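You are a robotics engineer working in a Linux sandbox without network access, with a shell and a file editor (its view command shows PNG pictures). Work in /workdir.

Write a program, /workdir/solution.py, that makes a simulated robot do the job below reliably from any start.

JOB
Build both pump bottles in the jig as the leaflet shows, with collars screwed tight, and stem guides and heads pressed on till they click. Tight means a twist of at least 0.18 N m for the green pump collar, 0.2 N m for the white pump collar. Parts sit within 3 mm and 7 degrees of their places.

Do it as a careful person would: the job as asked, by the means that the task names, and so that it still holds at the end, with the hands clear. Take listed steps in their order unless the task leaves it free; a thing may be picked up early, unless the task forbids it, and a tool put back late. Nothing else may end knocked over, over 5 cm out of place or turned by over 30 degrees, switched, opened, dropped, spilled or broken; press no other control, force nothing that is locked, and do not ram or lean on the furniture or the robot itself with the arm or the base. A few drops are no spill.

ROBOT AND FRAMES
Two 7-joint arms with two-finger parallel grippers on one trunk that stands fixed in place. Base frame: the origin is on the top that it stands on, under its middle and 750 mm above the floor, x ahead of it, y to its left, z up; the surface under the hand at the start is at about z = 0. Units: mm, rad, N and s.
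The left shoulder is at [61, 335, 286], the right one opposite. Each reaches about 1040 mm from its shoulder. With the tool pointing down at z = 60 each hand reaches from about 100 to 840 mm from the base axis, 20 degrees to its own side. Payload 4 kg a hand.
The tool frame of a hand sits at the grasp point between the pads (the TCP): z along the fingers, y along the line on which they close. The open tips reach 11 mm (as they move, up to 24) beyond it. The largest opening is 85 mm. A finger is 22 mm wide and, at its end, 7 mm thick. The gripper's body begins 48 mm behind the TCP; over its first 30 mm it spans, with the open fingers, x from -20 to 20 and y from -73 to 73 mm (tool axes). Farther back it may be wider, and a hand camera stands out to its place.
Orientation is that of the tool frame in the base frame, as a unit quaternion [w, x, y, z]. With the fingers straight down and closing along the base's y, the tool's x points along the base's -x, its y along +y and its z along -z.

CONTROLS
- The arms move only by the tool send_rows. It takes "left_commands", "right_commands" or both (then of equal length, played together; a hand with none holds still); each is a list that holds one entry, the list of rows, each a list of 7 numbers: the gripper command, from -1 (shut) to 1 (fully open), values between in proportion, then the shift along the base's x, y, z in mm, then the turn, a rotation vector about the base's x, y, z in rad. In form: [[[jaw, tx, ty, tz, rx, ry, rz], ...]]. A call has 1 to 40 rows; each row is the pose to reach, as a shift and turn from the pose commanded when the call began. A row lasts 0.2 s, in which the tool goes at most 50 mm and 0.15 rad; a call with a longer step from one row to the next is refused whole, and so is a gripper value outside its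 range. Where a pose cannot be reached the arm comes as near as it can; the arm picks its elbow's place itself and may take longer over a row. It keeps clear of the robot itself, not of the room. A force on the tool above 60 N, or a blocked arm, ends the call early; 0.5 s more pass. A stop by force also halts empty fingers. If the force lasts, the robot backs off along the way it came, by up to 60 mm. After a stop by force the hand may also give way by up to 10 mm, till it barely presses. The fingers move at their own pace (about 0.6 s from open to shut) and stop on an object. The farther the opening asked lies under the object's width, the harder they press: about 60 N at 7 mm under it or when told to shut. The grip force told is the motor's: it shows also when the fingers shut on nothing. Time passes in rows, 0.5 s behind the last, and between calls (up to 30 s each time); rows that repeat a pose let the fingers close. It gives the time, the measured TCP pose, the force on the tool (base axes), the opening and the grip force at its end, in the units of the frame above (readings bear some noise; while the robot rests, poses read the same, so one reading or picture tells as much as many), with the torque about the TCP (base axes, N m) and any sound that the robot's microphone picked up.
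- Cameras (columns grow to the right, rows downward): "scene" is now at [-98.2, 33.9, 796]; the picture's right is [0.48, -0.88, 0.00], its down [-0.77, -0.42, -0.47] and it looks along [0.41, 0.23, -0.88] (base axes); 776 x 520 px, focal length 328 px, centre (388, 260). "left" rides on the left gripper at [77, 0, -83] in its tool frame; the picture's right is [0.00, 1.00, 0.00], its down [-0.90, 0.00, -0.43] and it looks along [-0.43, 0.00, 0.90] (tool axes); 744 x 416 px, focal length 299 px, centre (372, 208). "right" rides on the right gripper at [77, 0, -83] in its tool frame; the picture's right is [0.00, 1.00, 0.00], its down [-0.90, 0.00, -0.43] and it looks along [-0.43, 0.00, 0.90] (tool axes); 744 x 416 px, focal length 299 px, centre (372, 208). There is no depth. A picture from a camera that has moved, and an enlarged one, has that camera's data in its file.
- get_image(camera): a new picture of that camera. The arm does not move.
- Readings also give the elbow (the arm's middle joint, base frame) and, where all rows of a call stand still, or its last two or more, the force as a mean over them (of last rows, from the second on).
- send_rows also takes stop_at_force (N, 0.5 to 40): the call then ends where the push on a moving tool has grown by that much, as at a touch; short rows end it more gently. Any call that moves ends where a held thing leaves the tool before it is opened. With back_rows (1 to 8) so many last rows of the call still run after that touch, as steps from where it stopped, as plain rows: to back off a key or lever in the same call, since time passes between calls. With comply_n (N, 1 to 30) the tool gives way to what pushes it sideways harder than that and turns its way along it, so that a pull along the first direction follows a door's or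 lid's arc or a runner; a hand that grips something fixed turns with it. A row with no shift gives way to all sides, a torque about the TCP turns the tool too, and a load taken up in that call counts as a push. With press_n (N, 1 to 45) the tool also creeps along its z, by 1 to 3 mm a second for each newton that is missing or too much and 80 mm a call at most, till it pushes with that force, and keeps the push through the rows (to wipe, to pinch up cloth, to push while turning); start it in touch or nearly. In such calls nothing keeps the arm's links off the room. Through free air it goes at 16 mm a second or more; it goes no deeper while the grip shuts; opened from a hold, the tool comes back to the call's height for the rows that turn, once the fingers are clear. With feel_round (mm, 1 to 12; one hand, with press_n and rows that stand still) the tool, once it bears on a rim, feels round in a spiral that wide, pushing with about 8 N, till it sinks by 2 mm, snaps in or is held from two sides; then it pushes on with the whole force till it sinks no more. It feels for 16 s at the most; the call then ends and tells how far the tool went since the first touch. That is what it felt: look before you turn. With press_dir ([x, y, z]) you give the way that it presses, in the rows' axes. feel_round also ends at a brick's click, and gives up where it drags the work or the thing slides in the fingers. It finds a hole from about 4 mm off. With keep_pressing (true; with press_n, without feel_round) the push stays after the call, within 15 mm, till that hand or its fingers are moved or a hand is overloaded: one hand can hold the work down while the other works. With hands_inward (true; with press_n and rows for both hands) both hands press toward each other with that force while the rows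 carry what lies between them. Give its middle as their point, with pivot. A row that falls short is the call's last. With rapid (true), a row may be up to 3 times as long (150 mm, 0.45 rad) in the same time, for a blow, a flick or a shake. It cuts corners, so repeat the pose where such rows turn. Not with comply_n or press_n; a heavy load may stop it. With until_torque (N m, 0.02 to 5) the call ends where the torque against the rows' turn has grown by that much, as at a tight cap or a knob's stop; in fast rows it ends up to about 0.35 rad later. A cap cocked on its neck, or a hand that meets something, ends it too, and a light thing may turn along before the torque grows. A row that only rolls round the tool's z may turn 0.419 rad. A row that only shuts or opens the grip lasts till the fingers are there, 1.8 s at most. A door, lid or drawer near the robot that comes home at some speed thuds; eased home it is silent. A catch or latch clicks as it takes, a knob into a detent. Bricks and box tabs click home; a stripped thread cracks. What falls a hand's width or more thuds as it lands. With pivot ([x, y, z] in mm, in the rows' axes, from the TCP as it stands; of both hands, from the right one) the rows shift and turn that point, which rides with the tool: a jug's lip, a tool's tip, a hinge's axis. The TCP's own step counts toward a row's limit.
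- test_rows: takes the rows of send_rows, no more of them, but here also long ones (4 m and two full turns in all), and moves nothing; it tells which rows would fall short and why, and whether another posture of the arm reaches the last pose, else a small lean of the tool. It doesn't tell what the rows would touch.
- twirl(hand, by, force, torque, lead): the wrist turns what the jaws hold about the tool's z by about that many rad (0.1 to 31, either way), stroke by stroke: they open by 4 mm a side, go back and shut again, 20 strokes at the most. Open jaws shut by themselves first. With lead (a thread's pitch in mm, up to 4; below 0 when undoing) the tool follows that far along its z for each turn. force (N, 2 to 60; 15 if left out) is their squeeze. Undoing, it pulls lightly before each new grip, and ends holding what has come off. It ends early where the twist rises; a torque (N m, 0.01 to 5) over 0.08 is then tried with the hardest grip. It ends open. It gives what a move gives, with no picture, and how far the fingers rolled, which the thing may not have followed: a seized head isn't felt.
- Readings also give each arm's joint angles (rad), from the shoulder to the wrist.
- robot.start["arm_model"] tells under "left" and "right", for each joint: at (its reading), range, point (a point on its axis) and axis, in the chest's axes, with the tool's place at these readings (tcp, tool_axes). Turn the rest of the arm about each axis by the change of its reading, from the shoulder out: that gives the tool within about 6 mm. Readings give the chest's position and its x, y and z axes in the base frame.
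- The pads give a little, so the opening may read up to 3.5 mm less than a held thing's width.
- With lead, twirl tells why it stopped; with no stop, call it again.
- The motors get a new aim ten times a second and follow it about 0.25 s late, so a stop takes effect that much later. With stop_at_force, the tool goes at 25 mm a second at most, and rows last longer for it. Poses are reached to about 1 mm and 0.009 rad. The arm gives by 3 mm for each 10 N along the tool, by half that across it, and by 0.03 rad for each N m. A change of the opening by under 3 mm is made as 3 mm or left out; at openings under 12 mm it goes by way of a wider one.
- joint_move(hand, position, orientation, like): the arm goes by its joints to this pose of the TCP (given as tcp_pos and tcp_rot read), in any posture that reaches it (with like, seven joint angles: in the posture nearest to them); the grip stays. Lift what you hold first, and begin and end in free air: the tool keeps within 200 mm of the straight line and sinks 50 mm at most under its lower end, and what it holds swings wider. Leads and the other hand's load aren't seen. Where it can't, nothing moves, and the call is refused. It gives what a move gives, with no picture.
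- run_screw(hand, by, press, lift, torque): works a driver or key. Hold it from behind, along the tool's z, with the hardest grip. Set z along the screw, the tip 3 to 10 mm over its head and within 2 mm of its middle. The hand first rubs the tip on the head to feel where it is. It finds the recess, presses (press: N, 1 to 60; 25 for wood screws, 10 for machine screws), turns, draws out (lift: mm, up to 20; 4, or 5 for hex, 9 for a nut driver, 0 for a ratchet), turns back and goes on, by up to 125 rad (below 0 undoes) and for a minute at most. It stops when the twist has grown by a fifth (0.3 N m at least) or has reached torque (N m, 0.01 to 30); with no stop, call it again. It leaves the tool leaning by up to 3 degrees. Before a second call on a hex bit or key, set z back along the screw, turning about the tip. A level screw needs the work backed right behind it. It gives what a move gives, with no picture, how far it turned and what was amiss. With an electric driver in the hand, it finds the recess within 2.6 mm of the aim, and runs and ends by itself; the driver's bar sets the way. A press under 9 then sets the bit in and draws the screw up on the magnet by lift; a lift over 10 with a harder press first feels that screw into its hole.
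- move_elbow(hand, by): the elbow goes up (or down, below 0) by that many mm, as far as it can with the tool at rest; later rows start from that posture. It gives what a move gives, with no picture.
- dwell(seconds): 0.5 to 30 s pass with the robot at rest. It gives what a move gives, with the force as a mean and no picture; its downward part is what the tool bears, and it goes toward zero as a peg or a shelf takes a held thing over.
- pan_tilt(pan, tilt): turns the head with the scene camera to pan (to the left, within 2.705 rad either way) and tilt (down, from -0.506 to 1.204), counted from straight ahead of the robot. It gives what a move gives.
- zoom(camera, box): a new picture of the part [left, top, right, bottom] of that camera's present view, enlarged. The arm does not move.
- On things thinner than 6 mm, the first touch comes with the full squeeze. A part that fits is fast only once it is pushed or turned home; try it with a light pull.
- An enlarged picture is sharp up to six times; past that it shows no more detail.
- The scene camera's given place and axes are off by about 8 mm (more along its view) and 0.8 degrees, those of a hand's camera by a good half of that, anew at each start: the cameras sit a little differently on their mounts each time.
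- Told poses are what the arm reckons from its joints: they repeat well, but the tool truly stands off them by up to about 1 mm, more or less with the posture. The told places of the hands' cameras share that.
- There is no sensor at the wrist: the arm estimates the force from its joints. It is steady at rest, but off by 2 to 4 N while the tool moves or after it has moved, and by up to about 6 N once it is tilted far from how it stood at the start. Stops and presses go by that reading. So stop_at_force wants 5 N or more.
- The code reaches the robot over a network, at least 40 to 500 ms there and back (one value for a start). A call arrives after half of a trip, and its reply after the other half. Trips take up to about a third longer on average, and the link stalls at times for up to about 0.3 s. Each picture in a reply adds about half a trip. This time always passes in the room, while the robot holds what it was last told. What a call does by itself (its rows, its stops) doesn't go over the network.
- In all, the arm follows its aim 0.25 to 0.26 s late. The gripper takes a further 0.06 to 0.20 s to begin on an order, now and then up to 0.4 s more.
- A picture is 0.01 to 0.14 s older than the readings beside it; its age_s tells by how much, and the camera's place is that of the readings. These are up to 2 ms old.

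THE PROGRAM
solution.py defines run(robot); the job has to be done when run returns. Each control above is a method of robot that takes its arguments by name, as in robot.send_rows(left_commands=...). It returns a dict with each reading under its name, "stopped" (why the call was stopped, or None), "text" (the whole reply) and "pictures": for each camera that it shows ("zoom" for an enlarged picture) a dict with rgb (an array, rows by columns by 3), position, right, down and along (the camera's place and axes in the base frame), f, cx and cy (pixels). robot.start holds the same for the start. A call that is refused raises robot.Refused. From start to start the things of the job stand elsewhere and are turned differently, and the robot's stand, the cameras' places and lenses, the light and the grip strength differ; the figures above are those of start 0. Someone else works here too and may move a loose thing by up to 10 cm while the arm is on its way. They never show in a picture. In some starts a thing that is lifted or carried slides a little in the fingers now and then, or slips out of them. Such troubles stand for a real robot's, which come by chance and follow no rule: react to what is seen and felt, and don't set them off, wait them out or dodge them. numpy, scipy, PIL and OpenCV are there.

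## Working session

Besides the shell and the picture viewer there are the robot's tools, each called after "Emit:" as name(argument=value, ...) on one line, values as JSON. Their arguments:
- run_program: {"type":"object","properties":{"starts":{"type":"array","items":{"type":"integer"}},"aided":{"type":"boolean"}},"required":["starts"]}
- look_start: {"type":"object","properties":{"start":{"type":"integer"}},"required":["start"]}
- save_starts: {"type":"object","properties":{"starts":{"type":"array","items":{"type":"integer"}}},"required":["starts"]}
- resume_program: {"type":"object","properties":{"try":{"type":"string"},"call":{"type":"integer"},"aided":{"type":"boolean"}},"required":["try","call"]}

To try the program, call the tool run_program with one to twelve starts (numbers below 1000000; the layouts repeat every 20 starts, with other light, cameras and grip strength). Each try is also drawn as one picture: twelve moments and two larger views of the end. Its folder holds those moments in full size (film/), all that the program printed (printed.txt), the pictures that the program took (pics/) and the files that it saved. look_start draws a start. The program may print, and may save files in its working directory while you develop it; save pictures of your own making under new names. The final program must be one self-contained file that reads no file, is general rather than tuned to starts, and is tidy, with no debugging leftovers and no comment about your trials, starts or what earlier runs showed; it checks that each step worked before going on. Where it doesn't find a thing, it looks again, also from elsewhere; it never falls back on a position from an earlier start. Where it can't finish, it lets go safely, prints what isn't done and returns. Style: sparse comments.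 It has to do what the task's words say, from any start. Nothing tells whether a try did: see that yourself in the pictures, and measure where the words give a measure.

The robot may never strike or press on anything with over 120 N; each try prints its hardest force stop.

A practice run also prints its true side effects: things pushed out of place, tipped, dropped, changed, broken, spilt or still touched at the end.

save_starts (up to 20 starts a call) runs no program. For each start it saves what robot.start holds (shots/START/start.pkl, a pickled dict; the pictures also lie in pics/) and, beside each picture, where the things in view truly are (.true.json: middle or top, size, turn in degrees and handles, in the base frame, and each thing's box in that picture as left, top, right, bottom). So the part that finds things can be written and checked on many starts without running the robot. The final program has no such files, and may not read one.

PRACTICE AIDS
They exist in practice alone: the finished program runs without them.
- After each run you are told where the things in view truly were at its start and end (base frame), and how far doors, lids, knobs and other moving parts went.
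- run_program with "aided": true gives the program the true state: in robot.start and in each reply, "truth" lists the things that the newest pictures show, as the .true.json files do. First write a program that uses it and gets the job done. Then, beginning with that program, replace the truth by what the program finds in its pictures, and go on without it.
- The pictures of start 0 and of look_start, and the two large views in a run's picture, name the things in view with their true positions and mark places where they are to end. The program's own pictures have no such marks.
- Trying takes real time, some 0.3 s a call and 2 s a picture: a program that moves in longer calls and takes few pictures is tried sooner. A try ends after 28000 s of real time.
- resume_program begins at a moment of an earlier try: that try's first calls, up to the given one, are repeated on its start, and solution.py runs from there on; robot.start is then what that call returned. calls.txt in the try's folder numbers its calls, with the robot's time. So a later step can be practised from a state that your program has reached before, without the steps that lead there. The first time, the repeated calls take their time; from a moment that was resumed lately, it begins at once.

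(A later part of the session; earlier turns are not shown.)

```bash
cd /workdir; sed -n 1,290p src/h_job.py
```

```text
# ---------------------------------------------------------------- moving parts about

LANDMARKS = {BOTTLE: [SOCKET], CHAMBER: [BOTTLE], BALL: [CHAMBER], SPRING: [CHAMBER], PISTON: [CHAMBER],
             COLLAR: [CHAMBER, PISTON], GUIDE: [PISTON, COLLAR], HEAD: [PISTON, GUIDE]}
OFFSETS = grid(*[np.arange(-28, 29) * .25] * 2, [0]).reshape(-1, 3)
PUSHES = 10, 17, 24, 31, 38, 45, 45
TIGHT = .32
ATTEMPTS = 7


class Hopeless(Exception):
    """The job cannot be finished."""


class Handler(Bench):
    attempt, upset = 0, False

    def go(self, arm, p, R, u):
        if not arm.travel(p, R, u, self.solids(arm)):
            raise Trouble(f'the {arm.side} arm finds no free way')

    def study(self, arm, parts, margin):
        X = np.concatenate([part.points() for part in parts])
        return develop(arm.look(np.concatenate([X + margin * way for way in CIRCLE[::12]])), parts[0].middle())

    def carrier(self):
        return next((arm for arm in self.arms if arm.held), None)

    def rise(self, arm):
        """Goes straight up till the fingers and what they hold are above everything."""
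        low = arm.holding().lowest() if arm.held else arm.p[2] + lowest(arm.R, finger_points(arm.gap))
        if low < self.ceiling() - 1:
            arm.line(arm.p + (self.ceiling() - low) * UP, step=30.)

    def options(self, part, slants, goal, near=()):
        """The ways to take a part and bring it to a goal; either end of a lying spring may come first."""
        ways = [part] + [part.flipped()] * bool(part.kind is SPRING and lean(part.R[:, 2]) > 1)
        solids = self.solids(None, [part]), self.solids(None, [part, *near])
        for arm in self.arms:
            for way in ways:
                for plan in plans(arm, way, part.kind.hold, slants, goal, self.ceiling(), *solids):
                    plan.cost += .6 * (not self.other(arm).parked())
                    yield plan

    def ways_in(self, part, pump):
        """Plans that bring a part straight into a pump; one that is pressed or screwed on has to be gripped square."""
        slants = part.kind.hold.slants
        if slants is SQUARE and lean(part.R[:, 2]) > .1:
            return []
        return list(self.options(part, slants, into_pump(part.kind, pump.axis, self.spout_axes), pump.parts.values()))

    def ways_round(self, part, pump):
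        """Plans that take a fallen part by its heel, so that the other hand can have its top."""
        heel, solids = part.kind.heel, self.solids(None, [part])
        for arm in self.arms if heel and lean(part.R[:, 2]) > 1.1 else []:
            for plan in plans(arm, part, heel, heel.slants, held_out(self.other(arm)), self.ceiling(), solids, solids):
                plan.cost += 4 + norm(SHOULDER[self.other(arm).side][:2] - pump.axis) / 300
                yield plan

    def take(self, options):
        """Picks a part up by the cheapest of the plans; returns the arm."""
        plan = min(options, key=lambda plan: plan.cost)
        arm, part, kind = plan.arm, plan.part, plan.part.kind
        self.make_way(arm)
        arm.failed.append(plan.start[1])
        arm.grip(plan.opening)
        self.go(arm, *plan.start)
        views = [self.study(arm, [part], 20)]
        p, R = part.foot + part.R @ plan.grip[0], part.R @ plan.grip[1]
        hover = p - HOVER * R[:, 2]
        arm.move(vec(*hover[:2], arm.p[2]), R)
        arm.move(hover)
        views.append(self.study(arm, [part], 12))
        listed, screens = self.at_place(part)[0], self.screens(self.at_place(part))
        seen = refined(part, views, screens)
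        note('take', part, arm.side, 'cost %.1f slant %.2f' % (plan.cost, lean(-plan.grip[1][:, 2])), plan.opening, seen.foot, difference(seen, part), round(rating(seen, views, screens), 2))  #dbg
        if rating(seen, views, screens) < .42:
            arm.failed.pop()
            self.forget(part)
            raise Trouble(f'the {part} is not where it was')
        listed.foot, listed.R = seen.foot, seen.R
        p, R = seen.foot + seen.R @ plan.grip[0], seen.R @ plan.grip[1]
        if finger_room(p[None], R[None], [plan.opening], self.solids(None, [listed])) < -1.5:
            raise Trouble(f'the {part} has to be taken another way')
        self.reach(arm, p, R, part)
        arm.clasp(seen, plan.hold)
        self.forget(seen)
        self.fallen.add(kind)
        arm.holding()
        arm.line(arm.p + 25 * UP, step=6.)
        self.rise(arm)
        arm.holding()
        return arm

    def reach(self, arm, p, R, part):
        """Brings the open fingers round a part, the last stretch by feel."""
        arm.move(p - 32 * R[:, 2], R)
        if arm.touch(p, 3.) and norm(arm.p - p) > 2:
            raise Trouble(f'the fingers met something on their way to the {part}')

    def hand_over(self, giver, pump):
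        """Passes a part that is held by its heel to the other hand; returns that arm."""
        taker, kind = self.other(giver), giver.held.kind
        self.make_way(giver)
        options = list(handovers(giver, taker, into_pump(kind, pump.axis, self.spout_axes), self.ceiling(),
                                 self.solids(), self.solids(None, pump.parts.values())))
        if not options:
            raise Trouble(f'the {giver.held} cannot be passed to the other hand')
        cost, offer, start, grip = min(options, key=lambda option: option[0])
        note('hand over', giver.held, giver.side, round(cost, 1), offer[0], offer[1][:, 2], start[1][:, 2], grip[0])  #dbg
        self.go(giver, *offer)
        taker.grip(kind.width + 13)
        self.go(taker, *start)
        part = giver.holding()
        try:
            self.reach(taker, part.foot + part.R @ grip[0], part.R @ grip[1], part)
            taker.clasp(part, kind.hold)
            note('   forces', giver.read('ft_force'), taker.read('ft_force'), giver.gap)  #dbg
        finally:
            empty, hold = (giver, kind.heel) if taker.holds() else (taker, kind.hold)
            empty.held = None
            empty.grip(hold.width + 13)
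            empty.line(empty.p - APART * empty.R[:, 2], step=20.)
        taker.holding()
        return taker

    def bring(self, arm, goals, near=()):
        """Carries the held part to where the camera overlooks the first goal it can reach; returns how it is to be put there."""
        for goal in goals:
            way = placing(arm, arm.held.kind, arm.grasp(), goal, self.ceiling(), self.solids(None, near), arm.joints())
            if way:
                self.make_way(arm)
                self.go(arm, *way.start)
                return way
        raise Trouble(f'the {arm.held} cannot be put down with this grip')

    def examine(self, arm, marks):
        """A picture of the marks and of any held part, whose place in the hand it measures."""
        if not arm.held:
            return self.study(arm, marks, 7)
        view = self.study(arm, marks + [arm.holding()], 7)
        p, R = view.hand
        part = in_hand(arm.held.carried(p, R), view)
        arm.held = part.carried(-R.T @ p, R.T)
        view.screens += part.screens()
        return view

    def set_down(self, arm):
        """Puts the held part on a free spot of the table."""
        spots = self.free_spots(arm.p)
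        way = self.bring(arm, [onto_table(arm.held.kind, *spots, slants) for slants in (None, LYING, LEANING)])
        self.examine(arm, [])
        p, R = arm.pose_for(way.foot, way.axes)
        arm.move(vec(*p[:2], arm.p[2]), R)
        arm.move(p + 30 * UP)
        arm.touch(p - 4 * UP, 2.)
        note('   set down', arm.held, arm.holding().foot, way.foot, way.axes[:, 2])  #dbg
        if arm.holding().foot[2] > way.foot[2] + 8:
            self.fittings.setdefault('unknown', []).append(Rod(arm.holding().middle() * vec(1, 1, 0), arm.holding().foot, 20))
            raise Trouble(f'something lies under the {arm.held}')
        part = arm.release()
        part.foot[2] -= part.lowest()
        self.last_seen[part.kind] = part.middle()
        if abs(np.sin(2 * lean(way.axes[:, 2]))) < .1:
            self.loose.append(part)
        self.rise(arm)

    def shove(self, options):
        """Pushes a part along the table by the cheapest of the plans, and looks where it has gone."""
        cost, arm, part, start, p = min(options, key=lambda option: option[0])
        note('shove', part, cost, arm.side, start[1][:, 1:].T)  #dbg
        self.make_way(arm)
        arm.failed.append(start[1])
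        arm.grip(0)
        self.go(arm, *start)
        way = start[1][:, 1]
        if arm.touch(p, 5.) and norm(arm.p - p) > 3:
            raise Trouble(f'the fingers met something on their way to the {part}')
        arm.touch(arm.p + SHOVE * way, 5.)
        self.forget(part)
        self.last_seen[part.kind] += arm.p - p
        self.fallen.add(part.kind)
        arm.line(arm.p - 8 * way)
        self.rise(arm)
        self.hunt(part.kind)

    def rearrange(self, parts):
        """Moves one of the parts to open ground, pushing it if it cannot be gripped; returns whether there was a way."""
        options = [plan for part in parts for plan in self.options(part, ANY, onto_table(part.kind, *self.free_spots(part.foot)))]
        if options:
            self.set_down(self.take(options))
            return True
        options = [option for part in parts for arm in self.arms for option in shoves(arm, part, self.ceiling(), self.solids(None, [part]))]
        if options:
            self.shove(options)
        return bool(options)

    def part_arms(self):
        """Where both arms are out, parks the one that can go first."""
        for arm in self.arms:
            if not (self.left.parked() or self.right.parked()):
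                with suppress(Trouble):
                    self.make_way(arm)

    def recover(self):
        """Gets both hands into free air, and notes where a part was lost."""
        for arm in sorted(self.arms, key=lambda arm: -arm.p[2]):
            arm.call('dwell', seconds=.5)
            arm.resync()
            if arm.held and not arm.holds():
                self.last_seen[arm.held.kind], arm.held = arm.p, None
            if not arm.held and arm.read('grasp_force') > 4:
                arm.ease()
                arm.grip(min(arm.gap + 14, 85))
            self.rise(arm)
        self.part_arms()
        self.upset = False

    def persist(self, step, *arguments, attempts=ATTEMPTS):
        """Repeats a step till it works, getting the hands clear in between; returns whether it did."""
        for arm in self.arms:
            arm.failed = []
        self.jig_checked = False
        for attempt in range(attempts):
            self.attempt = attempt
            try:
                if self.upset:
                    self.recover()
                step(*arguments)
                return True
            except (Trouble, self.robot.Refused, ValueError, cv2.error) as trouble:
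                print(trouble)
                note('TROUBLE', '' if isinstance(trouble, Trouble) else traceback.format_exc())  #dbg
                self.upset = True
        return False


# ---------------------------------------------------------------- the job

class Job(Handler):

    def sight(self, arm, pump, kinds):
        """Measures where the pump's axis is, stepping aside if the hand hides it."""
        marks, screens = [pump.parts[kind] for kind in kinds], self.screens(pump.parts.values())
        views = [self.examine(arm, marks)]

        def hidden():
            return sum(len(mark.outline(view, screens)[0]) for mark in marks for view in views) < 45
        if hidden():
            p, sides = arm.p, arm.p + np.outer([70, -70], arm.R[:, 1])
            cost = arm.paths(np.stack([[p, p], sides]), np.stack([arm.R] * 2), arm.gap, self.solids(arm))[1]
            for side in sides[cheapest(cost + sides[:, :2].sum(1) / 500, 1)]:
                arm.move(side)
                views.append(self.examine(arm, marks))
                arm.move(p)
        shift, score = level_shift(marks, views, screens, 5, .02)
        note('   sight', shift, round(score, 2), pump.axis + shift[:2], [sum(len(mark.outline(view, screens)[0]) for mark in marks) for view in views])  #dbg
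        if hidden() or (score < .5 and self.jig_checked):
            return
        if score < .5:
            self.jig_doubted = True
            raise Trouble(f'the {marks[0]} is not where it was')
        pump.shift(shift * (.4 if BOTTLE in kinds else 1))

    def feel_in(self, arm, pump, axes, pecks):
        """Lowers the held part into the pump; where it lands on an edge, it tries the likeliest other places."""
        kind, axis = arm.held.kind, vec(*pump.axis, 0)
        rest = rest_height(kind, *arm.grasp())

        def lower():
            arm.touch(arm.p + (rest - 2.5 * (rest == kind.rest) - arm.holding().foot[2]) * UP, 1.2)
            return arm.holding().foot[2] < rest + 2.5
        arm.move(*arm.pose_for(axis + (self.ceiling() - 10) * UP, axes))
        likely = (1 + (norm(OFFSETS) ** 2 + (OFFSETS @ arm.R[:, 1]) ** 2) / 2) ** -2
        errors, height = [np.zeros(3)], kind.entry
        for _ in range(pecks):
            aim = OFFSETS[likely.argmax()] - np.mean(errors, 0)
            arm.move(*arm.pose_for(axis + aim + height * UP, axes))
            entered, part = lower(), arm.holding()
            landed, height = (part.middle() - axis) * vec(1, 1, 0), min(part.foot[2] + 3, kind.entry + 3)
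            note('   felt', aim[:2], landed[:2], round(part.foot[2], 1), arm.read('ft_force'))  #dbg
            if not entered and kind in (CHAMBER, COLLAR):
                arm.wobble(axis + landed + NECK * UP)
                note('   wobbled', arm.holding().foot - axis, arm.read('ft_force'))  #dbg
                sunk = arm.holding().foot[2]
                entered = sunk < rest + 2.5 or (sunk < part.foot[2] - 3 and lower())
                if not entered:
                    arm.line(arm.p + (height - arm.holding().foot[2]) * UP, step=10.)
            if entered and (kind not in (GUIDE, HEAD) or self.press_on(arm, pump)):
                return True
```

```bash
cd /workdir; sed -n 291,560p src/h_job.py; cat src/spy.py; cat mk.sh
```

```text
            likely = likely * (1 - .9 * np.exp(-.5 * (norm(OFFSETS - landed) / (.5 + .15 * norm(landed))) ** 2))
            errors.append(landed - aim)
        return False

    def press_on(self, arm, pump):
        """Presses the held part on, with a fresh grip if it has slid; returns False for a head that has missed its stem."""
        for _ in range(2):
            clicked, missed = self.press(arm)
            if clicked or missed:
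                return clicked
            part = arm.release()
            part.foot = vec(*pump.axis, part.kind.rest)
            arm.line(vec(*arm.p[:2], part.foot[2] + arm.grip_height))
            arm.clasp(part, arm.hold)
        raise Trouble(f'the {arm.held} does not click')

    def press(self, arm):
        """Pushes harder and harder; returns whether it clicked, and whether it stood on an edge."""
        start = aim = arm.read('tcp_pos')
        outward, last = unit((aim - SHOULDER[arm.side]) * vec(1, 1, 0)), 4

        def push(force):
            nonlocal last
            back = (aim - arm.read('tcp_pos')) * vec(1, 1, 0) - .06 * (force - last) * outward
            rows, last = np.outer(np.minimum(np.arange(1, 9) / 4, 1), np.r_[back, 0, 0, 0]), force
            text = arm.rows(rows, press_n=force, press_dir=[0, 0, -1], keep_pressing=True)['text']
            note('   press', force, arm.read('tcp_pos') - start, round(arm.holding().foot[2], 1), arm.read('ft_force'))  #dbg
            return 'snap' in text or 'click' in text
        for force in PUSHES:
            clicked = push(force)
            missed = arm.held.kind is HEAD and force > 15 and start[2] - arm.read('tcp_pos')[2] < 1 and not clicked
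            if clicked or missed:
                break
        aim = arm.read('tcp_pos')
        for force in [last / 2] * (last > 20) + [3]:
            clicked |= push(force)
        return clicked, missed

    def put_in(self, arm, pump):
        kind = arm.held.kind
        way = self.bring(arm, [into_pump(kind, pump.axis, self.spout_axes)], pump.parts.values())
        for pecks in (7, 20):
            self.sight(arm, pump, LANDMARKS[kind])
            if self.feel_in(arm, pump, way.axes, pecks):
                break
            self.rise(arm)
            arm.move(*way.start[:2])
        else:
            raise Trouble(f'the {arm.held} does not go in')
        arm.release()
        self.last_seen[kind], part = vec(*pump.axis, 0), pump.fitted(kind, self.spout_axes)
        if kind in (BALL, SPRING):
            sure = self.look_down(arm, pump, kind)
        else:
            sure = 1 if kind in (GUIDE, HEAD) else self.seated(pump, part, self.look_over(arm, part, way))
        if sure < .62:
            raise Trouble(f'the {part} has not stayed in its place')
        pump.parts[kind] = part
        self.fallen.discard(kind)
        if kind is HEAD:
            self.aim_spout(arm, pump, way)
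        self.rise(arm)

    def look_over(self, arm, part, way):
        """Pictures from two places of a part that was just let go."""
        arm.move(arm.p + (max(self.ceiling(), part.at(part.kind.height)[2] + 18) + 30 - arm.p[2]) * UP)
        views = [self.study(arm, [part], 8)]
        arm.move(way.start[0] + max(arm.p[2] - way.start[0][2], 0) * UP, way.start[1])
        return views + [self.study(arm, [part], 8)]

    def seated(self, pump, part, views):
        """From 0 to 1, how plainly the views show a part upright in its place."""
        seen, score = relocated(part, views, self.screens(pump.parts.values()))
        rim = seen.at(part.kind.height) + (part.kind.mouth + .5) * CIRCLE
        filled = np.mean([sample(view.maps[part.colour], view.project(rim)) for view in views])
        note('   check', part, difference(seen, part), round(score, 2), 'fill', round(filled, 2))  #dbg
        score *= 1 if part.kind is BOTTLE else ramp(filled, .2, .55)
        height, tilt = (6, .2) if part.kind is COLLAR else (4.5, .1)
        return score * (abs(seen.foot[2] - part.foot[2]) < height and lean(seen.R[:, 2]) < tilt)

    def look_down(self, arm, pump, kind):
        """Looks down the chamber; returns from 0 to 1 how plainly it holds the ball or the spring."""
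        self.rise(arm)
        chamber = pump.parts[CHAMBER]
        try:
            self.make_way(arm)
            arm.vantage(vec(*pump.axis, MOUTH), 190, UP, ALL_ROUND, self.solids(arm), [0])
        except Trouble:
            arm = self.other(arm)
            self.make_way(arm)
            arm.vantage(vec(*pump.axis, MOUTH), 190, UP, ALL_ROUND, self.solids(arm), [0])
        view = self.study(arm, [chamber], 8)
        shine = glint(kind, view, pump.axis + level_shift([chamber], [view], (), 3)[0][:2])
        note('   bore', kind.name, round(shine, 2))  #dbg
        return ramp(shine, .35, .85) if kind is BALL else ramp(shine, .2, .47)

    def turned_up_in(self, pump, kind):
        """Whether a part that went missing over the pump is in its place after all."""
        if kind in (GUIDE, HEAD) or not self.missing(kind) or norm(self.last_seen.get(kind, UP)[:2] - pump.axis) > 60:
            return False
        part, arm = pump.fitted(kind, self.spout_axes), self.arms[int(pump is self.pumps[1])]
        if kind in (BALL, SPRING):
            return self.look_down(arm, pump, kind) > .62
        return self.seated(pump, part, self.views_of(arm, part.middle(), (50, 50))) > .6

    def aim_spout(self, arm, pump, way):
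        """Turns a head that has clicked on till its spout points along the jig."""
        head, p, R = pump.parts[HEAD], arm.p, arm.R
        for _ in range(3):
            seen, score = relocated(head, self.look_over(arm, head, way), self.screens(pump.parts.values()))
            note('   spout', difference(seen, head), round(score, 2))  #dbg
            error = difference(seen, head)[5]
            if abs(error) < .05 or score < .55:
                return
            arm.move(vec(*p[:2], arm.p[2]), about(2, error) @ R)
            arm.touch(p, 3.)
            arm.grip(HEAD.width - 4)
            arm.line(arm.p, R)
            arm.grip(HEAD.width + 10)

    def fetch(self, kind, pump):
        """Picks up a suitable part, setting it down first where it cannot be gripped as it lies; returns the arm."""
        for _ in range(4):
            self.hunt(kind)
            parts = [part for part in self.loose if str(part) == str(pump.model(kind))]
            if not parts:
                raise Hopeless(f'the {pump.model(kind)} cannot be found')
            options = [plan for part in parts for plan in (*self.ways_in(part, pump), *self.ways_round(part, pump))]
            if options:
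                return self.take(options)
            if not self.rearrange(parts):
                break
        self.forget(parts[0])
        raise Trouble(f'the {parts[0]} cannot be gripped')

    def install(self, kind, pump):
        arm = self.carrier()
        if kind in pump.parts:
            return
        self.follow_jig(self.other(arm) if arm else self.left)
        if arm and (self.attempt % 2 == 0 or arm.held.kind is not kind):
            self.set_down(arm)
        elif not arm and self.attempt and self.turned_up_in(pump, kind):
            pump.parts[kind] = pump.fitted(kind, self.spout_axes)
            return
        arm = self.carrier() or self.fetch(kind, pump)
        self.put_in(self.hand_over(arm, pump) if arm.hold is kind.heel else arm, pump)

    def crowded(self, part):
        """Whether a part would be hard to take once the pumps beside it have been built up to its step."""
        step, later = ORDER.index(part.kind), copy.copy(self)
        later.loose = [other for other in self.loose if ORDER.index(other.kind) >= step]
        later.pumps = [Pump(pump.glass, pump.trim, socket) for pump, socket in zip(self.pumps, self.sockets)]
        for pump in later.pumps:
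            pump.parts.update({kind: pump.fitted(kind, self.spout_axes) for kind in ORDER[:step + 1]})
        own = [pump for pump in later.pumps if str(pump.model(part.kind)) == str(part)][-1]
        del own.parts[part.kind]
        return not any(plan.cost < 7 for plan in later.ways_in(part, own))

    def tidy(self):
        """Looks for the parts not found yet, and moves those that lie too near the jig to open ground."""
        if self.carrier():
            self.set_down(self.carrier())
        for kind in ORDER:
            self.hunt(kind, 2)
        for kind in ORDER[3:]:
            for _ in range(3):
                near = [part for part in self.loose if part.kind is kind and norm(self.sockets - part.middle()).min() < 130]
                if not self.rearrange([part for part in near if self.crowded(part)]):
                    break

    def twists(self, arm):
        """The torque against a clockwise turn, as the turning and as the holding hand feel it."""
        return vec(arm.read('wrist_torque')[2], -self.other(arm).read('wrist_torque')[2])

    def screw(self, pump):
        """Screws a collar tight with one hand while the other holds the bottle."""
        self.follow_jig(self.left)
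        solids = self.solids(None, pump.parts.values())
        options = [option for arm in self.arms for option in screwings(arm, self.other(arm), pump.axis, self.ceiling(), solids)]
        if not options:
            raise Hopeless(f'the {pump.glass} bottle cannot be held')
        cost, holder, over, hold, first, length = min(options, key=lambda option: option[0])
        note('screw plan', round(cost, 1), holder.side, -over[1][:, 2], over[2], -first[1][:, 2], first[2], round(length, 2))  #dbg
        arm, collar = self.other(holder), pump.parts[COLLAR]
        self.make_way(holder)
        holder.failed.append(over[1])
        arm.failed.append(first[1])
        holder.grip(85)
        self.go(holder, *over)
        if holder.touch(hold, 5.):
            raise Trouble(f'the hand met something on its way to the {pump.glass} bottle')
        holder.grip(BOTTLE.heel.width - 8.5)
        note('   hold', holder.gap, holder.read('grasp_force'), holder.read('ft_force'))  #dbg
        arm.grip(COLLAR_GAP)
        self.go(arm, *first)
        self.sight(arm, pump, [PISTON, COLLAR])
        arm.move(vec(*wrench_place(pump.axis, 0, first[1])[:2], arm.p[2]))
        self.wind(arm, pump, first[1], length)
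        arm.move(*first[:2])
        holder.grip(85)
        self.make_way(holder)
        holder.move(over[0])
        pump.tight = True

    def wind(self, arm, pump, start, length):
        """Turns the collar stroke by stroke till the hand feels it tight."""
        rolls = np.linspace(0, length, int(length / .13) + 2)
        R, collar, squeeze = about(2, -rolls) @ start, pump.parts[COLLAR], 4.
        for _ in range(int(20 / length) + 4):
            path = wrench_place(pump.axis, collar.foot[2], R) - np.outer(rolls, PITCH / (2 * np.pi) * UP)
            arm.line(path[0], R[0], 8.)
            if pump.twist > TIGHT:
                return
            arm.grip(COLLAR.width - squeeze)
            if abs(arm.gap - COLLAR.width) > 3.5:
                raise Trouble(f'the {collar} is not between the fingers')
            before = arm.measured()[1]
            reply = arm.rows(np.c_[path - path[0], -np.outer(rolls, UP)][1:], press_n=7, press_dir=[0, 0, -1], until_torque=.3)
            rolled = -rotvec(arm.measured()[1] @ before.T)[2]
            pump.turned += rolled
            collar.foot[2] = max(COLLAR.rest - pump.turned * PITCH / (2 * np.pi), COLLAR.seat)
            note('   stroke', round(rolled, 2), round(pump.turned, 2), arm.read('tcp_pos') - path[0], arm.gap, arm.read('grasp_force'), arm.read('ft_force'), bool(reply['stopped']))  #dbg
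            trying = pump.turned > (7 if reply['stopped'] else 12)
            if trying:
                arm.rows(np.outer(np.arange(1, 6) / 5, [0, 0, 0, 0, 0, -.15]))
                twists = self.twists(arm)
            arm.ease()
            arm.grip(COLLAR_GAP)
            if trying:
                pump.twist = min(twists - self.twists(arm))
                note('   twist', twists - self.twists(arm), round(pump.twist, 2))  #dbg
                squeeze = min(squeeze + (pump.turned > 9.5), 10)
        raise Trouble(f'the {collar} does not come tight')

    def build(self):
        if not self.persist(self.explore, attempts=3):
            raise Hopeless('the work cannot be made out')
        self.persist(self.tidy, attempts=3)
        for kind in ORDER:
            for pump in self.pumps:
                if not self.persist(self.install, kind, pump):
                    raise Hopeless(f'the {pump.model(kind)} will not go into the {pump.glass} pump')
                if kind is COLLAR and not self.persist(self.screw, pump, attempts=4):
                    raise Hopeless(f'the {pump.trim} collar cannot be screwed tight')

    def withdraw(self):
        """Puts down what is still held and takes both hands away."""
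        if self.carrier():
            self.set_down(self.carrier())
        self.part_arms()
        for arm in self.arms:
            arm.park(self.solids(arm))


def run(robot):
    job = Job(robot)
    try:
        job.build()
        print('Both pumps are built.')
    except Hopeless as reason:
        print(f'Stopped: {reason}.')
        for pump in job.pumps:
            undone = [kind.name for kind in ORDER if kind not in pump.parts] + ['tightening the collar'] * (not pump.tight)
            print(f"Not done on the {pump.glass} bottle: {', '.join(undone) or 'nothing'}.")
        job.upset = True
    job.persist(job.withdraw, attempts=3)

import sys, pickle, time, traceback
np.set_printoptions(precision=2, suppress=True, linewidth=220)
_spy = None
def note(*a):
    print('[%d %.0fs]' % (len(_spy.log), _spy.now) if _spy else '', *a, flush=True)
class Spy:
    def __init__(s, robot):
        s._r = robot; s.start = robot.start; s.Refused = robot.Refused; s.now = 0
        s.log = [('start', {}, s._slim(robot.start))]; s.truth = {}
    def _slim(s, r):
        r = dict(r)
        r['pictures'] = {k: {a: b for a, b in p.items() if a != 'rgb'} for k, p in (r.get('pictures') or {}).items()}
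        return r
    def __getattr__(s, name):
        f = getattr(s._r, name)
        def g(**k):
            try: r = f(**k)
            except s.Refused as e:
                s.log.append((name, k, str(e))); raise
            s.log.append((name, k, s._slim(r))); s.now = r.get('time', s.now)
            x = [l for l in r['text'].split('\n') if l.startswith('heard') or l.startswith('stopped') and 'asked' not in l or 'leant' in l]
            if x: note('   TEXT', name, x)
            return r
        return g
_run = run
def run(robot):
    global _spy
    so = sys.stdout; sys.stdout = open('out.txt', 'w'); _spy = Spy(robot); t0 = time.process_time()
    try: _run(_spy)
    except Exception: traceback.print_exc(file=sys.stdout)
    finally:
        note('cpu %.0f' % (time.process_time() - t0))
        pickle.dump(_spy.log, open('log.pkl', 'wb')); sys.stdout.close(); sys.stdout = so
        print(''.join(l[:200] for l in open('out.txt').readlines()[-2:]))
# sh mk.sh -> final solution.py ; sh mk.sh dev [extra.py] -> with logging
cd /workdir
python3 - "$@" <<'PY'
import sys,glob
dev=len(sys.argv)>1
files=sorted(glob.glob('src/?_*.py'))+sys.argv[2:]+(['src/spy.py'] if dev else [])
s='\n\n\n'.join(open(f).read().strip('\n') for f in files)+'\n'
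if not dev:
    s=''.join(l for l in s.splitlines(True) if not l.rstrip().endswith('#dbg')).replace('Refused as refusal','Refused')
open('solution.py','w').write(s); compile(s,'solution.py','exec'); print(len(s.splitlines()),'lines')
PY
```

```bash
cd /workdir; cat tmp/p1.py; cat tmp/sv.sh; cat tmp/dr.sh; cat tmp/rp.py; cat dev/drop3.py; ls runs | tail -30
```

```text
import re
def sub(f,a,b,n=1):
    s=open(f).read(); assert s.count(a)>=1,(f,a); assert n==0 or s.count(a)==n,(f,a,s.count(a)); open(f,'w').write(s.replace(a,b))
def between(f,a,b,new):
    s=open(f).read(); i=s.index(a); j=s.index(b,i) if b else len(s); open(f,'w').write(s[:i]+new+s[j:])
export OMP_NUM_THREADS=1 OPENBLAS_NUM_THREADS=1
python3 -m tmp.sv 023_start{100,121,143,105,106,128} 024_start9 > tmp/o1.txt 2>&1 & python3 -m tmp.sv 023_start{150,111,132,117} 024_start{15,19} > tmp/o2.txt 2>&1; wait; cat tmp/o1.txt tmp/o2.txt
export OMP_NUM_THREADS=1 OPENBLAS_NUM_THREADS=1
python3 -m tmp.dry 100 121 143 105 106 9 > tmp/o1.txt 2>&1 & python3 -m tmp.dry 128 150 111 132 117 15 > tmp/o2.txt 2>&1; wait; cat tmp/o1.txt tmp/o2.txt | sed 's/np.float64//g; s/array//g; s/ s0.0//g'
"""replay helpers: from tmp.rp import *"""
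import pickle,glob,os,sys,time,re
import numpy as np, cv2
np.set_printoptions(precision=2,suppress=True,linewidth=220)
def note(*a): print(*a)
for _f in sorted(glob.glob('/workdir/src/?_*.py')): exec(compile(open(_f).read(),_f,'exec'))
def folder(r): return r if os.path.isdir(r) else sorted(glob.glob('/workdir/runs/'+r+'*'))[-1]
class End(Exception): pass
class Replay:
    class Refused(Exception): pass
    def __init__(s,run):
        s.dir=folder(run); s.all=pickle.load(open(s.dir+'/log.pkl','rb')); s.log=[0]
        s.files={}
        for f in glob.glob(s.dir+'/pics/*.png'):
            n,c=os.path.basename(f)[:-4].split('_'); s.files[int(n),c]=f
        s.order=sorted(k for k in s.files if k[0]>0)
        mine=[(i,c) for i,l in enumerate(s.all) if i and not isinstance(l[2],str) for c in l[2]['pictures']]
        s.map=dict(zip(mine,s.order)); s.start=s.reply(0)
    def reply(s,i):
        r=dict(s.all[i][2]); r['pictures']={c:dict(p,rgb=cv2.imread(s.files[s.map[i,c] if i else (0,c)])[:,:,::-1].copy()) for c,p in r['pictures'].items()}
        return r
    def __getattr__(s,name):
        def g(**k):
            i=len(s.log)
            if i>=len(s.all) or s.all[i][0]!=name: raise End(f'{i} {name} {k}')
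            s.log.append(0)
            if isinstance(s.all[i][2],str): raise s.Refused(s.all[i][2])
            return s.reply(i)
        return g
    def state(s,i): return next(l[2] for l in s.all[i::-1] if not isinstance(l[2],str) and 'left_tcp_pos' in l[2])
    def zooms(s): return [i for i,l in enumerate(s.all) if l[0]=='zoom']
    def view(s,i):
        r=s.reply(i); h=s.all[i][1]['camera']
        if 'arms' not in s.__dict__:
            s.arms={k:Arm(s,k,dict(s.start)) for k in SHOULDER}
            F=[[vec(*map(float,x.split())) for x in m] for m in re.findall(r'fit \[(.*?)\] \[(.*?)\] \[(.*?)\]',open(s.dir+'/out.txt').read())]
            if '/023_' in s.dir and os.path.exists('/workdir/tmp/cal.pkl'):
                c=pickle.load(open('/workdir/tmp/cal.pkl','rb'))[s.dir[-3:]]; F=[(c[k][0][:,:2],c[k][1],c[k][2]*vec(0,1,1)) for k in ('right','left')]
            for k,f in zip(('right','left'),F): s.arms[k].correction,s.arms[k].cast=f[1:]; s.sockets=np.c_[f[0].reshape(2,2),[32,32]]
        a=s.arms[h]; a.readings=s.state(i); v=a.view(r['pictures']['zoom']); v.side=h; v.truth=r.get('truth'); v.index=i; v.state=a.readings
        return v
def montage(ims,n=3,w=560,out='/workdir/tmp/a.png'):
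    a=[cv2.resize(np.ascontiguousarray(im[:,:,::-1]),(w,int(w*im.shape[0]/im.shape[1])),interpolation=cv2.INTER_AREA) for im in ims]
    h=max(x.shape[0] for x in a); a=[np.pad(x,((0,h-x.shape[0]),(0,0),(0,0))) for x in a]
    while len(a)%n: a.append(0*a[0])
    cv2.imwrite(out,np.vstack([np.hstack(a[i:i+n]) for i in range(0,len(a),n)]))
def dots(im,uv,c=(255,0,0),r=1):
    for p in np.reshape(uv,(-1,2)):
        if np.isfinite(p).all() and abs(p).max()<5000: cv2.circle(im,(int(round(p[0]*8)),int(round(p[1]*8))),r*8,c,-1,cv2.LINE_AA,3)

def truth(r):
    T={}
    for l in r.all:
        if not isinstance(l[2],str):
            for t in l[2].get('truth') or []: T[t['name'],tuple(t['centre'])]=t
    return list(T.values())
KINDS={'bottle':BOTTLE,'chamber':CHAMBER,'ball':BALL,'spring':SPRING,'piston':PISTON,'collar':COLLAR,'guide':GUIDE,'head':HEAD}
def true_parts(T):
    out=[]
    for t in T:
        n=t['name']; k=[v for a,v in KINDS.items() if n.endswith(a)]
        if not k or n.startswith('green pump head') or t['centre'][0]>600: continue
        k=k[0]; c=next((c for c in('green','white','blue','brown') if c in n),{'spring':'steel','ball':'steel','piston':'cream','chamber':'cream'}.get(k.name))
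        R=about(2,np.radians(t['yaw'] or 0))@about(0,np.radians(t['tilt'] or 0))
        f=vec(*t['centre'])-R[:,2]*k.height/2-(12.5*R[:,0]*-1 if k is HEAD else 0)
        p=Part(k,c,f,R); p.t=t; out.append(p)
    return out
def draw(view,parts,c=(255,0,0),up=1):
    im=cv2.resize(view.rgb,None,fx=up,fy=up,interpolation=cv2.INTER_CUBIC)
    for p in parts: dots(im,(p.outline(view)[1]+.5)*up-.5,c,1)
    return im
def crop(im,view,X,half,up=1):
    u=(view.project(X)+.5)*up; h=half*view.scale(X)*up
    return cv2.warpAffine(im,np.array([[150/h,0,150-u[0]*150/h],[0,150/h,150-u[1]*150/h]]),(300,300),flags=cv2.INTER_AREA)
OLD={'left':vec(-1.3,4.5,-.6,-.1,.68,.64),'right':vec(.22,1.23,-5.09,.16,-1.42,.35)}
def old_views(run):
    out=[]; st=pickle.load(open('/workdir/shots/19/start.pkl','rb'))
    class Rb: start=st; log=[0]
    for l in pickle.load(open(folder(run)+'/log.pkl','rb')):
        if l['cam']=='scene': continue
        a=Arm(Rb,l['cam'],dict(st)); a.correction=OLD[l['cam']]; a.readings=l['state']; a.cast=vec(0,.03,-.09)
        v=a.view(l['pic']); v.tag=l['tag']; v.truth=l['truth']; v.side=l['cam']; v.state=l['state']; out.append(v)
    return out
class Job(Job):
    plan = None

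    def put_in(self, arm, pump):
        if self.plan is None:
            self.rng = rng = np.random.default_rng(int(abs(self.left.correction).sum() * 1000))
            kinds = [BALL] * (rng.random() < .75) + list(rng.choice([k for k in ORDER if k is not BALL], 2, replace=False))
            self.plan = {(k, int(rng.integers(2))) for k in kinds}
            note('PLAN', sorted((ORDER.index(k), k.name, i) for k, i in self.plan))
        kind, rng = arm.held.kind, self.rng
        key = kind, self.pumps.index(pump)
        if key in self.plan:
            self.plan.discard(key)
            toward = (vec(*pump.axis, 0) - arm.p) * vec(1, 1, 0)
            if rng.random() < .7:
                arm.line(arm.p + rng.uniform(.1, .8) * toward)
            else:
                arm.line(arm.p - rng.uniform(0, 1) * min(arm.holding().lowest() - 45, 120) * UP * (kind not in (BOTTLE, CHAMBER)))
            note('DROP', arm.held, arm.holding().foot, arm.holding().R[:, 2])
            arm.grip(kind.width + 10)
            arm.holding()
        super().put_in(arm, pump)
030_start314
030_start315
030_start316
030_start317
030_start318
030_start319
031_start240
031_start241
031_start243
031_start244
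031_start245
031_start247
031_start249
031_start251
031_start252
031_start255
031_start257
031_start259
032_start260
032_start261
032_start262
032_start263
032_start264
032_start265
032_start266
032_start267
032_start268
032_start269
032_start270
032_start271
```

```bash
cd /workdir; for r in 032_start265 032_start261 032_start267 032_start271 028_start206 030_start309; do echo == $r; f=runs/$r/out.txt; [ -f $f ] || f=$(find runs/$r -name out.txt); grep -n -A22 'take chamber' $f | grep -E 'take chamber|felt|wobbled|check chamber|sight|TROUBLE' | cut -c1-170 | head -34; done
```

```text
== 032_start265
65:[142 388s] take chamber right cost 1.4 slant 0.25 32.6 [370.31 314.22  15.  ] [ 0.23 -0.78 -0.   -0.    0.   -0.  ] 0.92
68-[149 402s]    sight [ 0.8 -0.6  0. ] 0.89 [228.46 196.09] [85]
69-[152 410s]    felt [0. 0.] [-0.27  0.37] 56.4 [ 0.4 -0.1  0.6]
70-[153 413s]    wobbled [-0.1   1.23 34.35] [ 1.6 -2.3  8.4]
71-[159 423s]    check chamber [ 0.3   0.19 -0.93  0.02 -0.    0.  ] 0.87 fill 1.0
72:[165 432s] take chamber right cost 2.0 slant 0.50 32.6 [364.77 383.96  15.  ] [ 0.45 -0.93 -0.01  0.   -0.   -0.  ] 0.84
75-[172 448s]    sight [-0.1  0.1  0. ] 0.86 [227.53 102.49] [83]
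76-[175 455s]    felt [0. 0.] [-0.16  0.13] 56.1 [ 0.6 -2.   0.8]
77-[176 458s]    wobbled [ 0.36  0.88 34.56] [0.2 1.9 6.8]
78-[180 465s]    felt [ 0.33 -0.56] [ 0.36 -1.28] 56.7 [1.6 0.5 0.9]
79-[181 468s]    wobbled [ 0.56 -0.21 56.18] [ 3.  -0.2  9.1]
80-[184 473s]    felt [0.54 0.2 ] [ 0.31 -0.34] 56.7 [2.5 0.6 2.2]
81-[185 476s]    wobbled [ 0.72 -0.56 56.18] [0.2 0.  7.6]
82-[188 480s]    felt [-0.41  1.03] [0.03 0.64] 56.4 [0.4 0.  0.5]
83-[189 483s]    wobbled [-0.76  1.53 55.85] [ 3.1 -2.7  7.2]
84-[192 488s]    felt [-1.02  1.05] [-0.96  1.23] 56.1 [ 2.6 -2.3 -0.7]
85-[193 491s]    wobbled [-0.96  0.87 55.7 ] [2.6 0.1 8.8]
86-[196 495s]    felt [-0.78 -0.28] [-0.27 -0.21] 56.0 [2.  0.5 0.8]
87-[197 498s]    wobbled [ 0.15  0.33 55.51] [ 1.9 -1.5  8.2]
88-[200 503s]    felt [0.9  0.43] [-0.03  0.37] 55.7 [ 0.5 -0.1  0.6]
89-[201 506s]    wobbled [-0.75 -0.48 55.52] [ 1.2 -2.   6.9]
91-[205 511s]    sight [0.2 0.2 0. ] 0.79 [227.79 102.63] [84]
92-[208 523s]    felt [0. 0.] [-0.15  0.04] 14.3 [0.8 1.1 1.3]
93-[213 529s]    check chamber [-0.32  3.18 -2.38 -0.   -0.    0.  ] 0.55 fill 0.11
98:[238 594s] take chamber left cost 5.8 slant 1.08 32.6 [188.6   36.56   7.86] [-0.08  0.36  0.   -0.    0.    0.  ] 0.88
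103-[250 621s]    sight [0. 0. 0.] 0.0 [227.67 102.51] [0, 0]
105-[252 625s] TROUBLE 
108:[269 658s] take chamber left cost 2.9 slant 1.08 32.6 [388.08 254.33   9.72] [-1.72  1.73  0.54 -0.04 -0.   -0.03] 0.98
112-[280 682s]    sight [0. 0. 0.] 0.0 [227.67 102.51] [0, 0]
114-[282 686s] TROUBLE 
117-[290 696s]    sight [0. 0. 0.] 0.0 [227.67 102.51] [0, 0]
119-[292 700s] TROUBLE 
122:[309 740s] take chamber left cost 4.2 slant 1.08 32.6 [389.32 256.54   8.59] [ 1.12  3.19 -1.46 -0.03  0.   -0.01] 0.9
126-[319 764s]    sight [ 0.5 -0.7  0. ] 0.9 [228.17 101.81] [10, 0]
== 032_start261
87:[251 608s] take chamber left cost 1.7 slant 0.00 32.6 [435.56 396.6   15.  ] [ 0.32 -0.02 -0.   -0.   -0.   -0.  ] 0.83
90-[258 620s]    sight [0.1 0.  0. ] 0.76 [277.94 296.92] [87]
91-[261 626s]    felt [0. 0.] [0.86 0.3 ] 56.2 [ 0.5  0.7 -2.4]
92-[262 629s]    wobbled [ 0.87 -0.59 29.37] [ 1.5 -0.4 -0.5]
93-[268 637s]    check chamber [ 0.12 -0.32 -0.83  0.   -0.01  0.  ] 0.92 fill 1.0
94:[274 645s] take chamber left cost 0.9 slant 0.00 32.6 [438.48 466.54  15.  ] [ 0.01  0.15 -0.   -0.   -0.   -0.  ] 0.85
97-[281 658s]    sight [ 0.1 -0.2  0. ] 0.85 [277.83 203.02] [87]
98-[284 665s]    felt [0. 0.] [ 0.44 -0.56] 56.3 [3.6 0.3 0. ]
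99-[285 668s]    wobbled [ 1.31 -0.61 56.15] [ 0.  -1.3  5. ]
100-[288 672s]    felt [-0.22  0.53] [-0.06  0.44] 56.6 [ 0.6 -0.4 -2.1]
101-[289 674s]    wobbled [-0.48 -0.11 56.25] [ 1.7 -2.5  4.3]
102-[292 678s]    felt [-0.7  -0.28] [-1.25  0.13] 56.5 [ 1.2 -2.  -2. ]
103-[293 681s]    wobbled [-1.15  0.12 55.95] [ 1.5 -2.9  5.4]
104-[296 688s]    felt [-0.51 -0.69] [-0.33 -0.14] 34.3 [-1.2 -2.2 -0.8]
105-[297 691s]    wobbled [ 0.07 -1.06 16.35] [ 0.6 -0.6  4.1]
106-[303 697s]    check chamber [-0.25 -1.25 -1.12  0.    0.    0.  ] 0.9 fill 1.0
110-[316 721s]    sight [0.2 0.2 0. ] 0.9 [278.08 297.12] [80]
111-[319 726s]    felt [0. 0.] [0.11 0.07] 142.3 [ 2.5 -1.6 -2.2]
== 032_start267
41:[88 231s] take chamber left cost 2.1 slant 0.25 32.6 [374.02 477.83  15.01] [-0.01 -0.19 -0.    0.    0.    0.  ] 0.92
44-[96 247s]    sight [0.3 0.5 0. ] 0.84 [228.21 297.07] [85]
45-[99 253s]    felt [0. 0.] [ 0.53 -0.46] 56.8 [0.9 0.6 2.1]
46-[100 256s]    wobbled [-0.3   0.01 56.42] [ 0.9 -0.2  7.1]
47-[103 259s]    felt [-0.51  0.48] [-0.54  0.4 ] 56.6 [ 1.7 -0.6  1.2]
48-[104 262s]    wobbled [-0.29  1.16 42.12] [1.4 0.6 0.7]
49-[110 272s]    check chamber [-0.09 -0.11 -1.31  0.02 -0.    0.  ] 0.89 fill 1.0
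50:[116 279s] take chamber left cost 1.1 slant 0.00 32.6 [366.94 408.47  15.  ] [-0.43  0.03 -0.    0.   -0.    0.  ] 0.71
53-[123 291s]    sight [0. 0. 0.] 0.81 [227.53 202.17] [76]
54-[126 302s]    felt [0. 0.] [ 0.2  -0.55] 16.2 [-0.4  0.3  5.9]
55-[132 308s]    check chamber [-0.19 -0.38 -1.81  0.   -0.    0.  ] 0.88 fill 1.0
59-[146 333s]    sight [-0.6 -0.4  0. ] 0.87 [227.43 296.37] [81]
60-[149 337s]    felt [0. 0.] [0.01 0.18] 141.9 [-0.1 -0.1  0.1]
67-[166 361s] TROUBLE 
== 032_start271
48:[142 360s] take chamber left cost 1.0 slant 0.00 32.6 [411.6  420.87  15.  ] [ 0.   -0.14 -0.01 -0.   -0.   -0.  ] 0.84
51-[149 371s]    sight [-1.3  0.9  0. ] 0.84 [277.63 298.28] [83]
52-[152 382s]    felt [0. 0.] [ 1.09 -0.79] 16.2 [-0.2 -0.7  2.9]
53-[157 386s]    check chamber [ 0.91 -0.7  -1.67  0.02 -0.01  0.  ] 0.91 fill 0.99
54:[163 394s] take chamber left cost 0.9 slant 0.00 32.6 [407.71 490.85  15.  ] [-0.11  0.1  -0.01 -0.   -0.   -0.  ] 0.82
59-[170 406s] TROUBLE 
62:[196 472s] take chamber right cost 7.3 slant 1.08 32.6 [401.   400.86   7.51] [ 0.91  0.18  0.   -0.   -0.   -0.01] 0.66
67-[208 494s]    sight [0. 0. 0.] 0.0 [278.5  203.38] [0, 0]
68-[211 504s]    felt [0. 0.] [-1.57  1.5 ] 31.4 [-3.7 -0.7  2.7]
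69-[212 507s]    wobbled [ 0.28  0.76 23.08] [-1.9 -0.5  4.3]
70-[216 514s]    felt [ 0.78 -0.75] [-0.18 -0.6 ] 23.1 [-0.6 -2.2  1.6]
71-[217 517s]    wobbled [-0.64 -0.74 22.87] [-3.4 -0.8  6.6]
72-[220 521s]    felt [ 0.84 -0.3 ] [ 0.86 -0.26] 23.3 [-1.5 -0.5  1.8]
73-[221 523s]    wobbled [-0.6   0.49 23.03] [-2.1 -0.1  6. ]
74-[224 527s]    felt [0.38 0.08] [1.33 0.31] 23.1 [-1.2 -1.9  2.7]
75-[225 530s]    wobbled [ 1.68  1.36 22.94] [-1.5 -0.6  7.7]
76-[228 534s]    felt [0.06 0.12] [-0.09 -1.3 ] 22.9 [-2.8 -1.9  2. ]
77-[229 537s]    wobbled [ 0.49 -1.53 22.85] [0.  0.9 6.2]
78-[232 541s]    felt [0.04 0.42] [-0.01  0.77] 22.7 [-1.1 -0.4  2.3]
79-[233 543s]    wobbled [-0.69  0.18 22.55] [-1.6 -0.2  7.2]
80-[236 547s]    felt [-0.5   0.13] [-0.2  -0.29] 23.0 [-2.2 -1.5  2.3]
81-[237 550s]    wobbled [-0.34  0.19 22.73] [-3.5 -0.6  7.2]
84-[244 557s]    sight [0. 0. 0.] 0.0 [278.5  203.38] [0, 0]
129:[343 737s] take chamber right cost 3.7 slant 1.08 32.6 [155.13 -74.93  12.53] [-0.62 -5.26  0.11  0.   -0.    0.  ] 0.31
131-[343 737s] TROUBLE 
133:[360 788s] take chamber right cost 3.3 slant 1.08 32.6 [154.92 -85.75   6.94] [-0.82 -0.17  0.    0.   -0.   -0.  ] 0.79
137-[370 808s]    sight [-0.4 -0.3  0. ] 0.95 [278.1  203.08] [4, 0]
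138-[373 819s]    felt [0. 0.] [-0.16  0.07] 16.2 [2.4 1.9 3.6]
139-[378 823s]    check chamber [-0.04  0.25 -0.05 -0.01  0.01  0.  ] 0.91 fill 1.0
143-[391 848s]    sight [0.9 0.1 0. ] 0.91 [279.31 297.84] [82]
144-[394 851s]    felt [0. 0.] [-0.19 -0.54] 142.4 [-2.  -0.5  2. ]
151-[411 875s] TROUBLE 
== 028_start206
41:[85 255s] take chamber left cost 1.1 slant 0.00 32.6 [423.14 415.37  15.  ] [-0.15 -0.3  -0.01  0.   -0.    0.  ] 0.85
44-[92 267s]    sight [ 0.1 -0.4  0. ] 0.86 [278.77 297.36] [78]
45-[95 280s]    felt [0. 0.] [ 0.55 -0.16] 16.5 [-1.  -0.6  0.7]
46-[100 285s]    check chamber [ 1.04  0.37 -1.31  0.01 -0.    0.  ] 0.92
47:[105 296s] take chamber left cost 1.1 slant 0.00 32.6 [423.23 485.47  15.02] [-0.02 -0.28 -0.01  0.    0.    0.  ] 0.85
50-[112 310s]    sight [-0.5 -0.9  0. ] 0.86 [277.93 202.56] [77]
51-[115 317s]    felt [0. 0.] [ 0.45 -0.28] 56.3 [-0.4 -0.1  0. ]
52-[116 320s]    wobbled [ 0.96  0.37 55.96] [ 0.3 -0.5  3.8]
53-[119 330s]    felt [-0.48  0.39] [-0.66  0.19] 16.3 [-0.6 -0.7  3.9]
54-[124 336s]    check chamber [-0.46  0.91 -1.35  0.    0.    0.  ] 0.87
58-[136 359s]    sight [0.3 0.  0. ] 0.92 [279.01 297.6 ] [83]
59-[139 364s]    felt [0. 0.] [ 0.24 -0.01] 142.8 [-0.3 -0.9 -1.3]
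64-[156 393s]    sight [-0.1  0.8  0. ] 0.89 [278.13 203.9 ] [83]
65-[159 398s]    felt [0. 0.] [ 0.21 -0.11] 142.3 [-0.3 -1.5 -1.2]
69-[175 436s]    sight [0.3 0.2 0. ] 0.84 [279.31 297.8 ] [80]
== 030_start309
44:[103 250s] take chamber left cost 1.0 slant 0.00 32.6 [430.22 418.89  15.  ] [ 0.17 -1.12 -0.   -0.   -0.   -0.  ] 0.71
47-[110 262s]    sight [-0.4  0.5  0. ] 0.84 [278.43 296.87] [77]
48-[113 273s]    felt [0. 0.] [ 0.6  -0.26] 15.9 [-1.7 -0.6  4.8]
49-[119 279s]    check chamber [ 0.42 -0.21 -0.86  0.02 -0.    0.  ] 0.91
50:[124 286s] take chamber left cost 0.9 slant 0.00 32.6 [428.09 489.13  14.99] [-0.34 -0.73 -0.01  0.   -0.   -0.  ] 0.8
53-[131 298s]    sight [0.2 0.2 0. ] 0.87 [278.07 203.27] [77]
54-[134 305s]    felt [0. 0.] [0.39 0.3 ] 56.5 [-1.6  0.3  0.4]
55-[135 308s]    wobbled [-0.33 -0.9  50.46] [1.2 0.1 0.3]
56-[139 316s]    felt [-0.45 -0.4 ] [ 0.17 -0.25] 56.4 [-0.6 -0.5  1.4]
57-[140 319s]    wobbled [ 0.01  0.33 51.26] [ 1.7 -0.5  0. ]
58-[144 328s]    felt [-0.84  0.35] [-0.17  0.53] 56.4 [0.  0.8 0.5]
59-[145 330s]    wobbled [-0.08  0.04 56.06] [1.1 0.  5.5]
60-[148 334s]    felt [ 0.08 -1.16] [-0.48 -1.33] 56.2 [-0.2  0.8  0.8]
61-[149 337s]    wobbled [-0.94 -0.91 43.66] [0.  0.2 0. ]
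62-[153 351s]    felt [ 0.53 -1.09] [ 1.65 -1.91] 16.6 [-2.  -0.2  1.1]
63-[158 356s]    check chamber [ 0.67 -1.22 -0.92  0.01 -0.    0.  ] 0.91
67-[170 375s]    sight [0.  0.2 0. ] 0.86 [278.67 296.77] [83]
68-[173 380s]    felt [0. 0.] [ 0.28 -0.52] 143.1 [0.9 0.  0.6]
```

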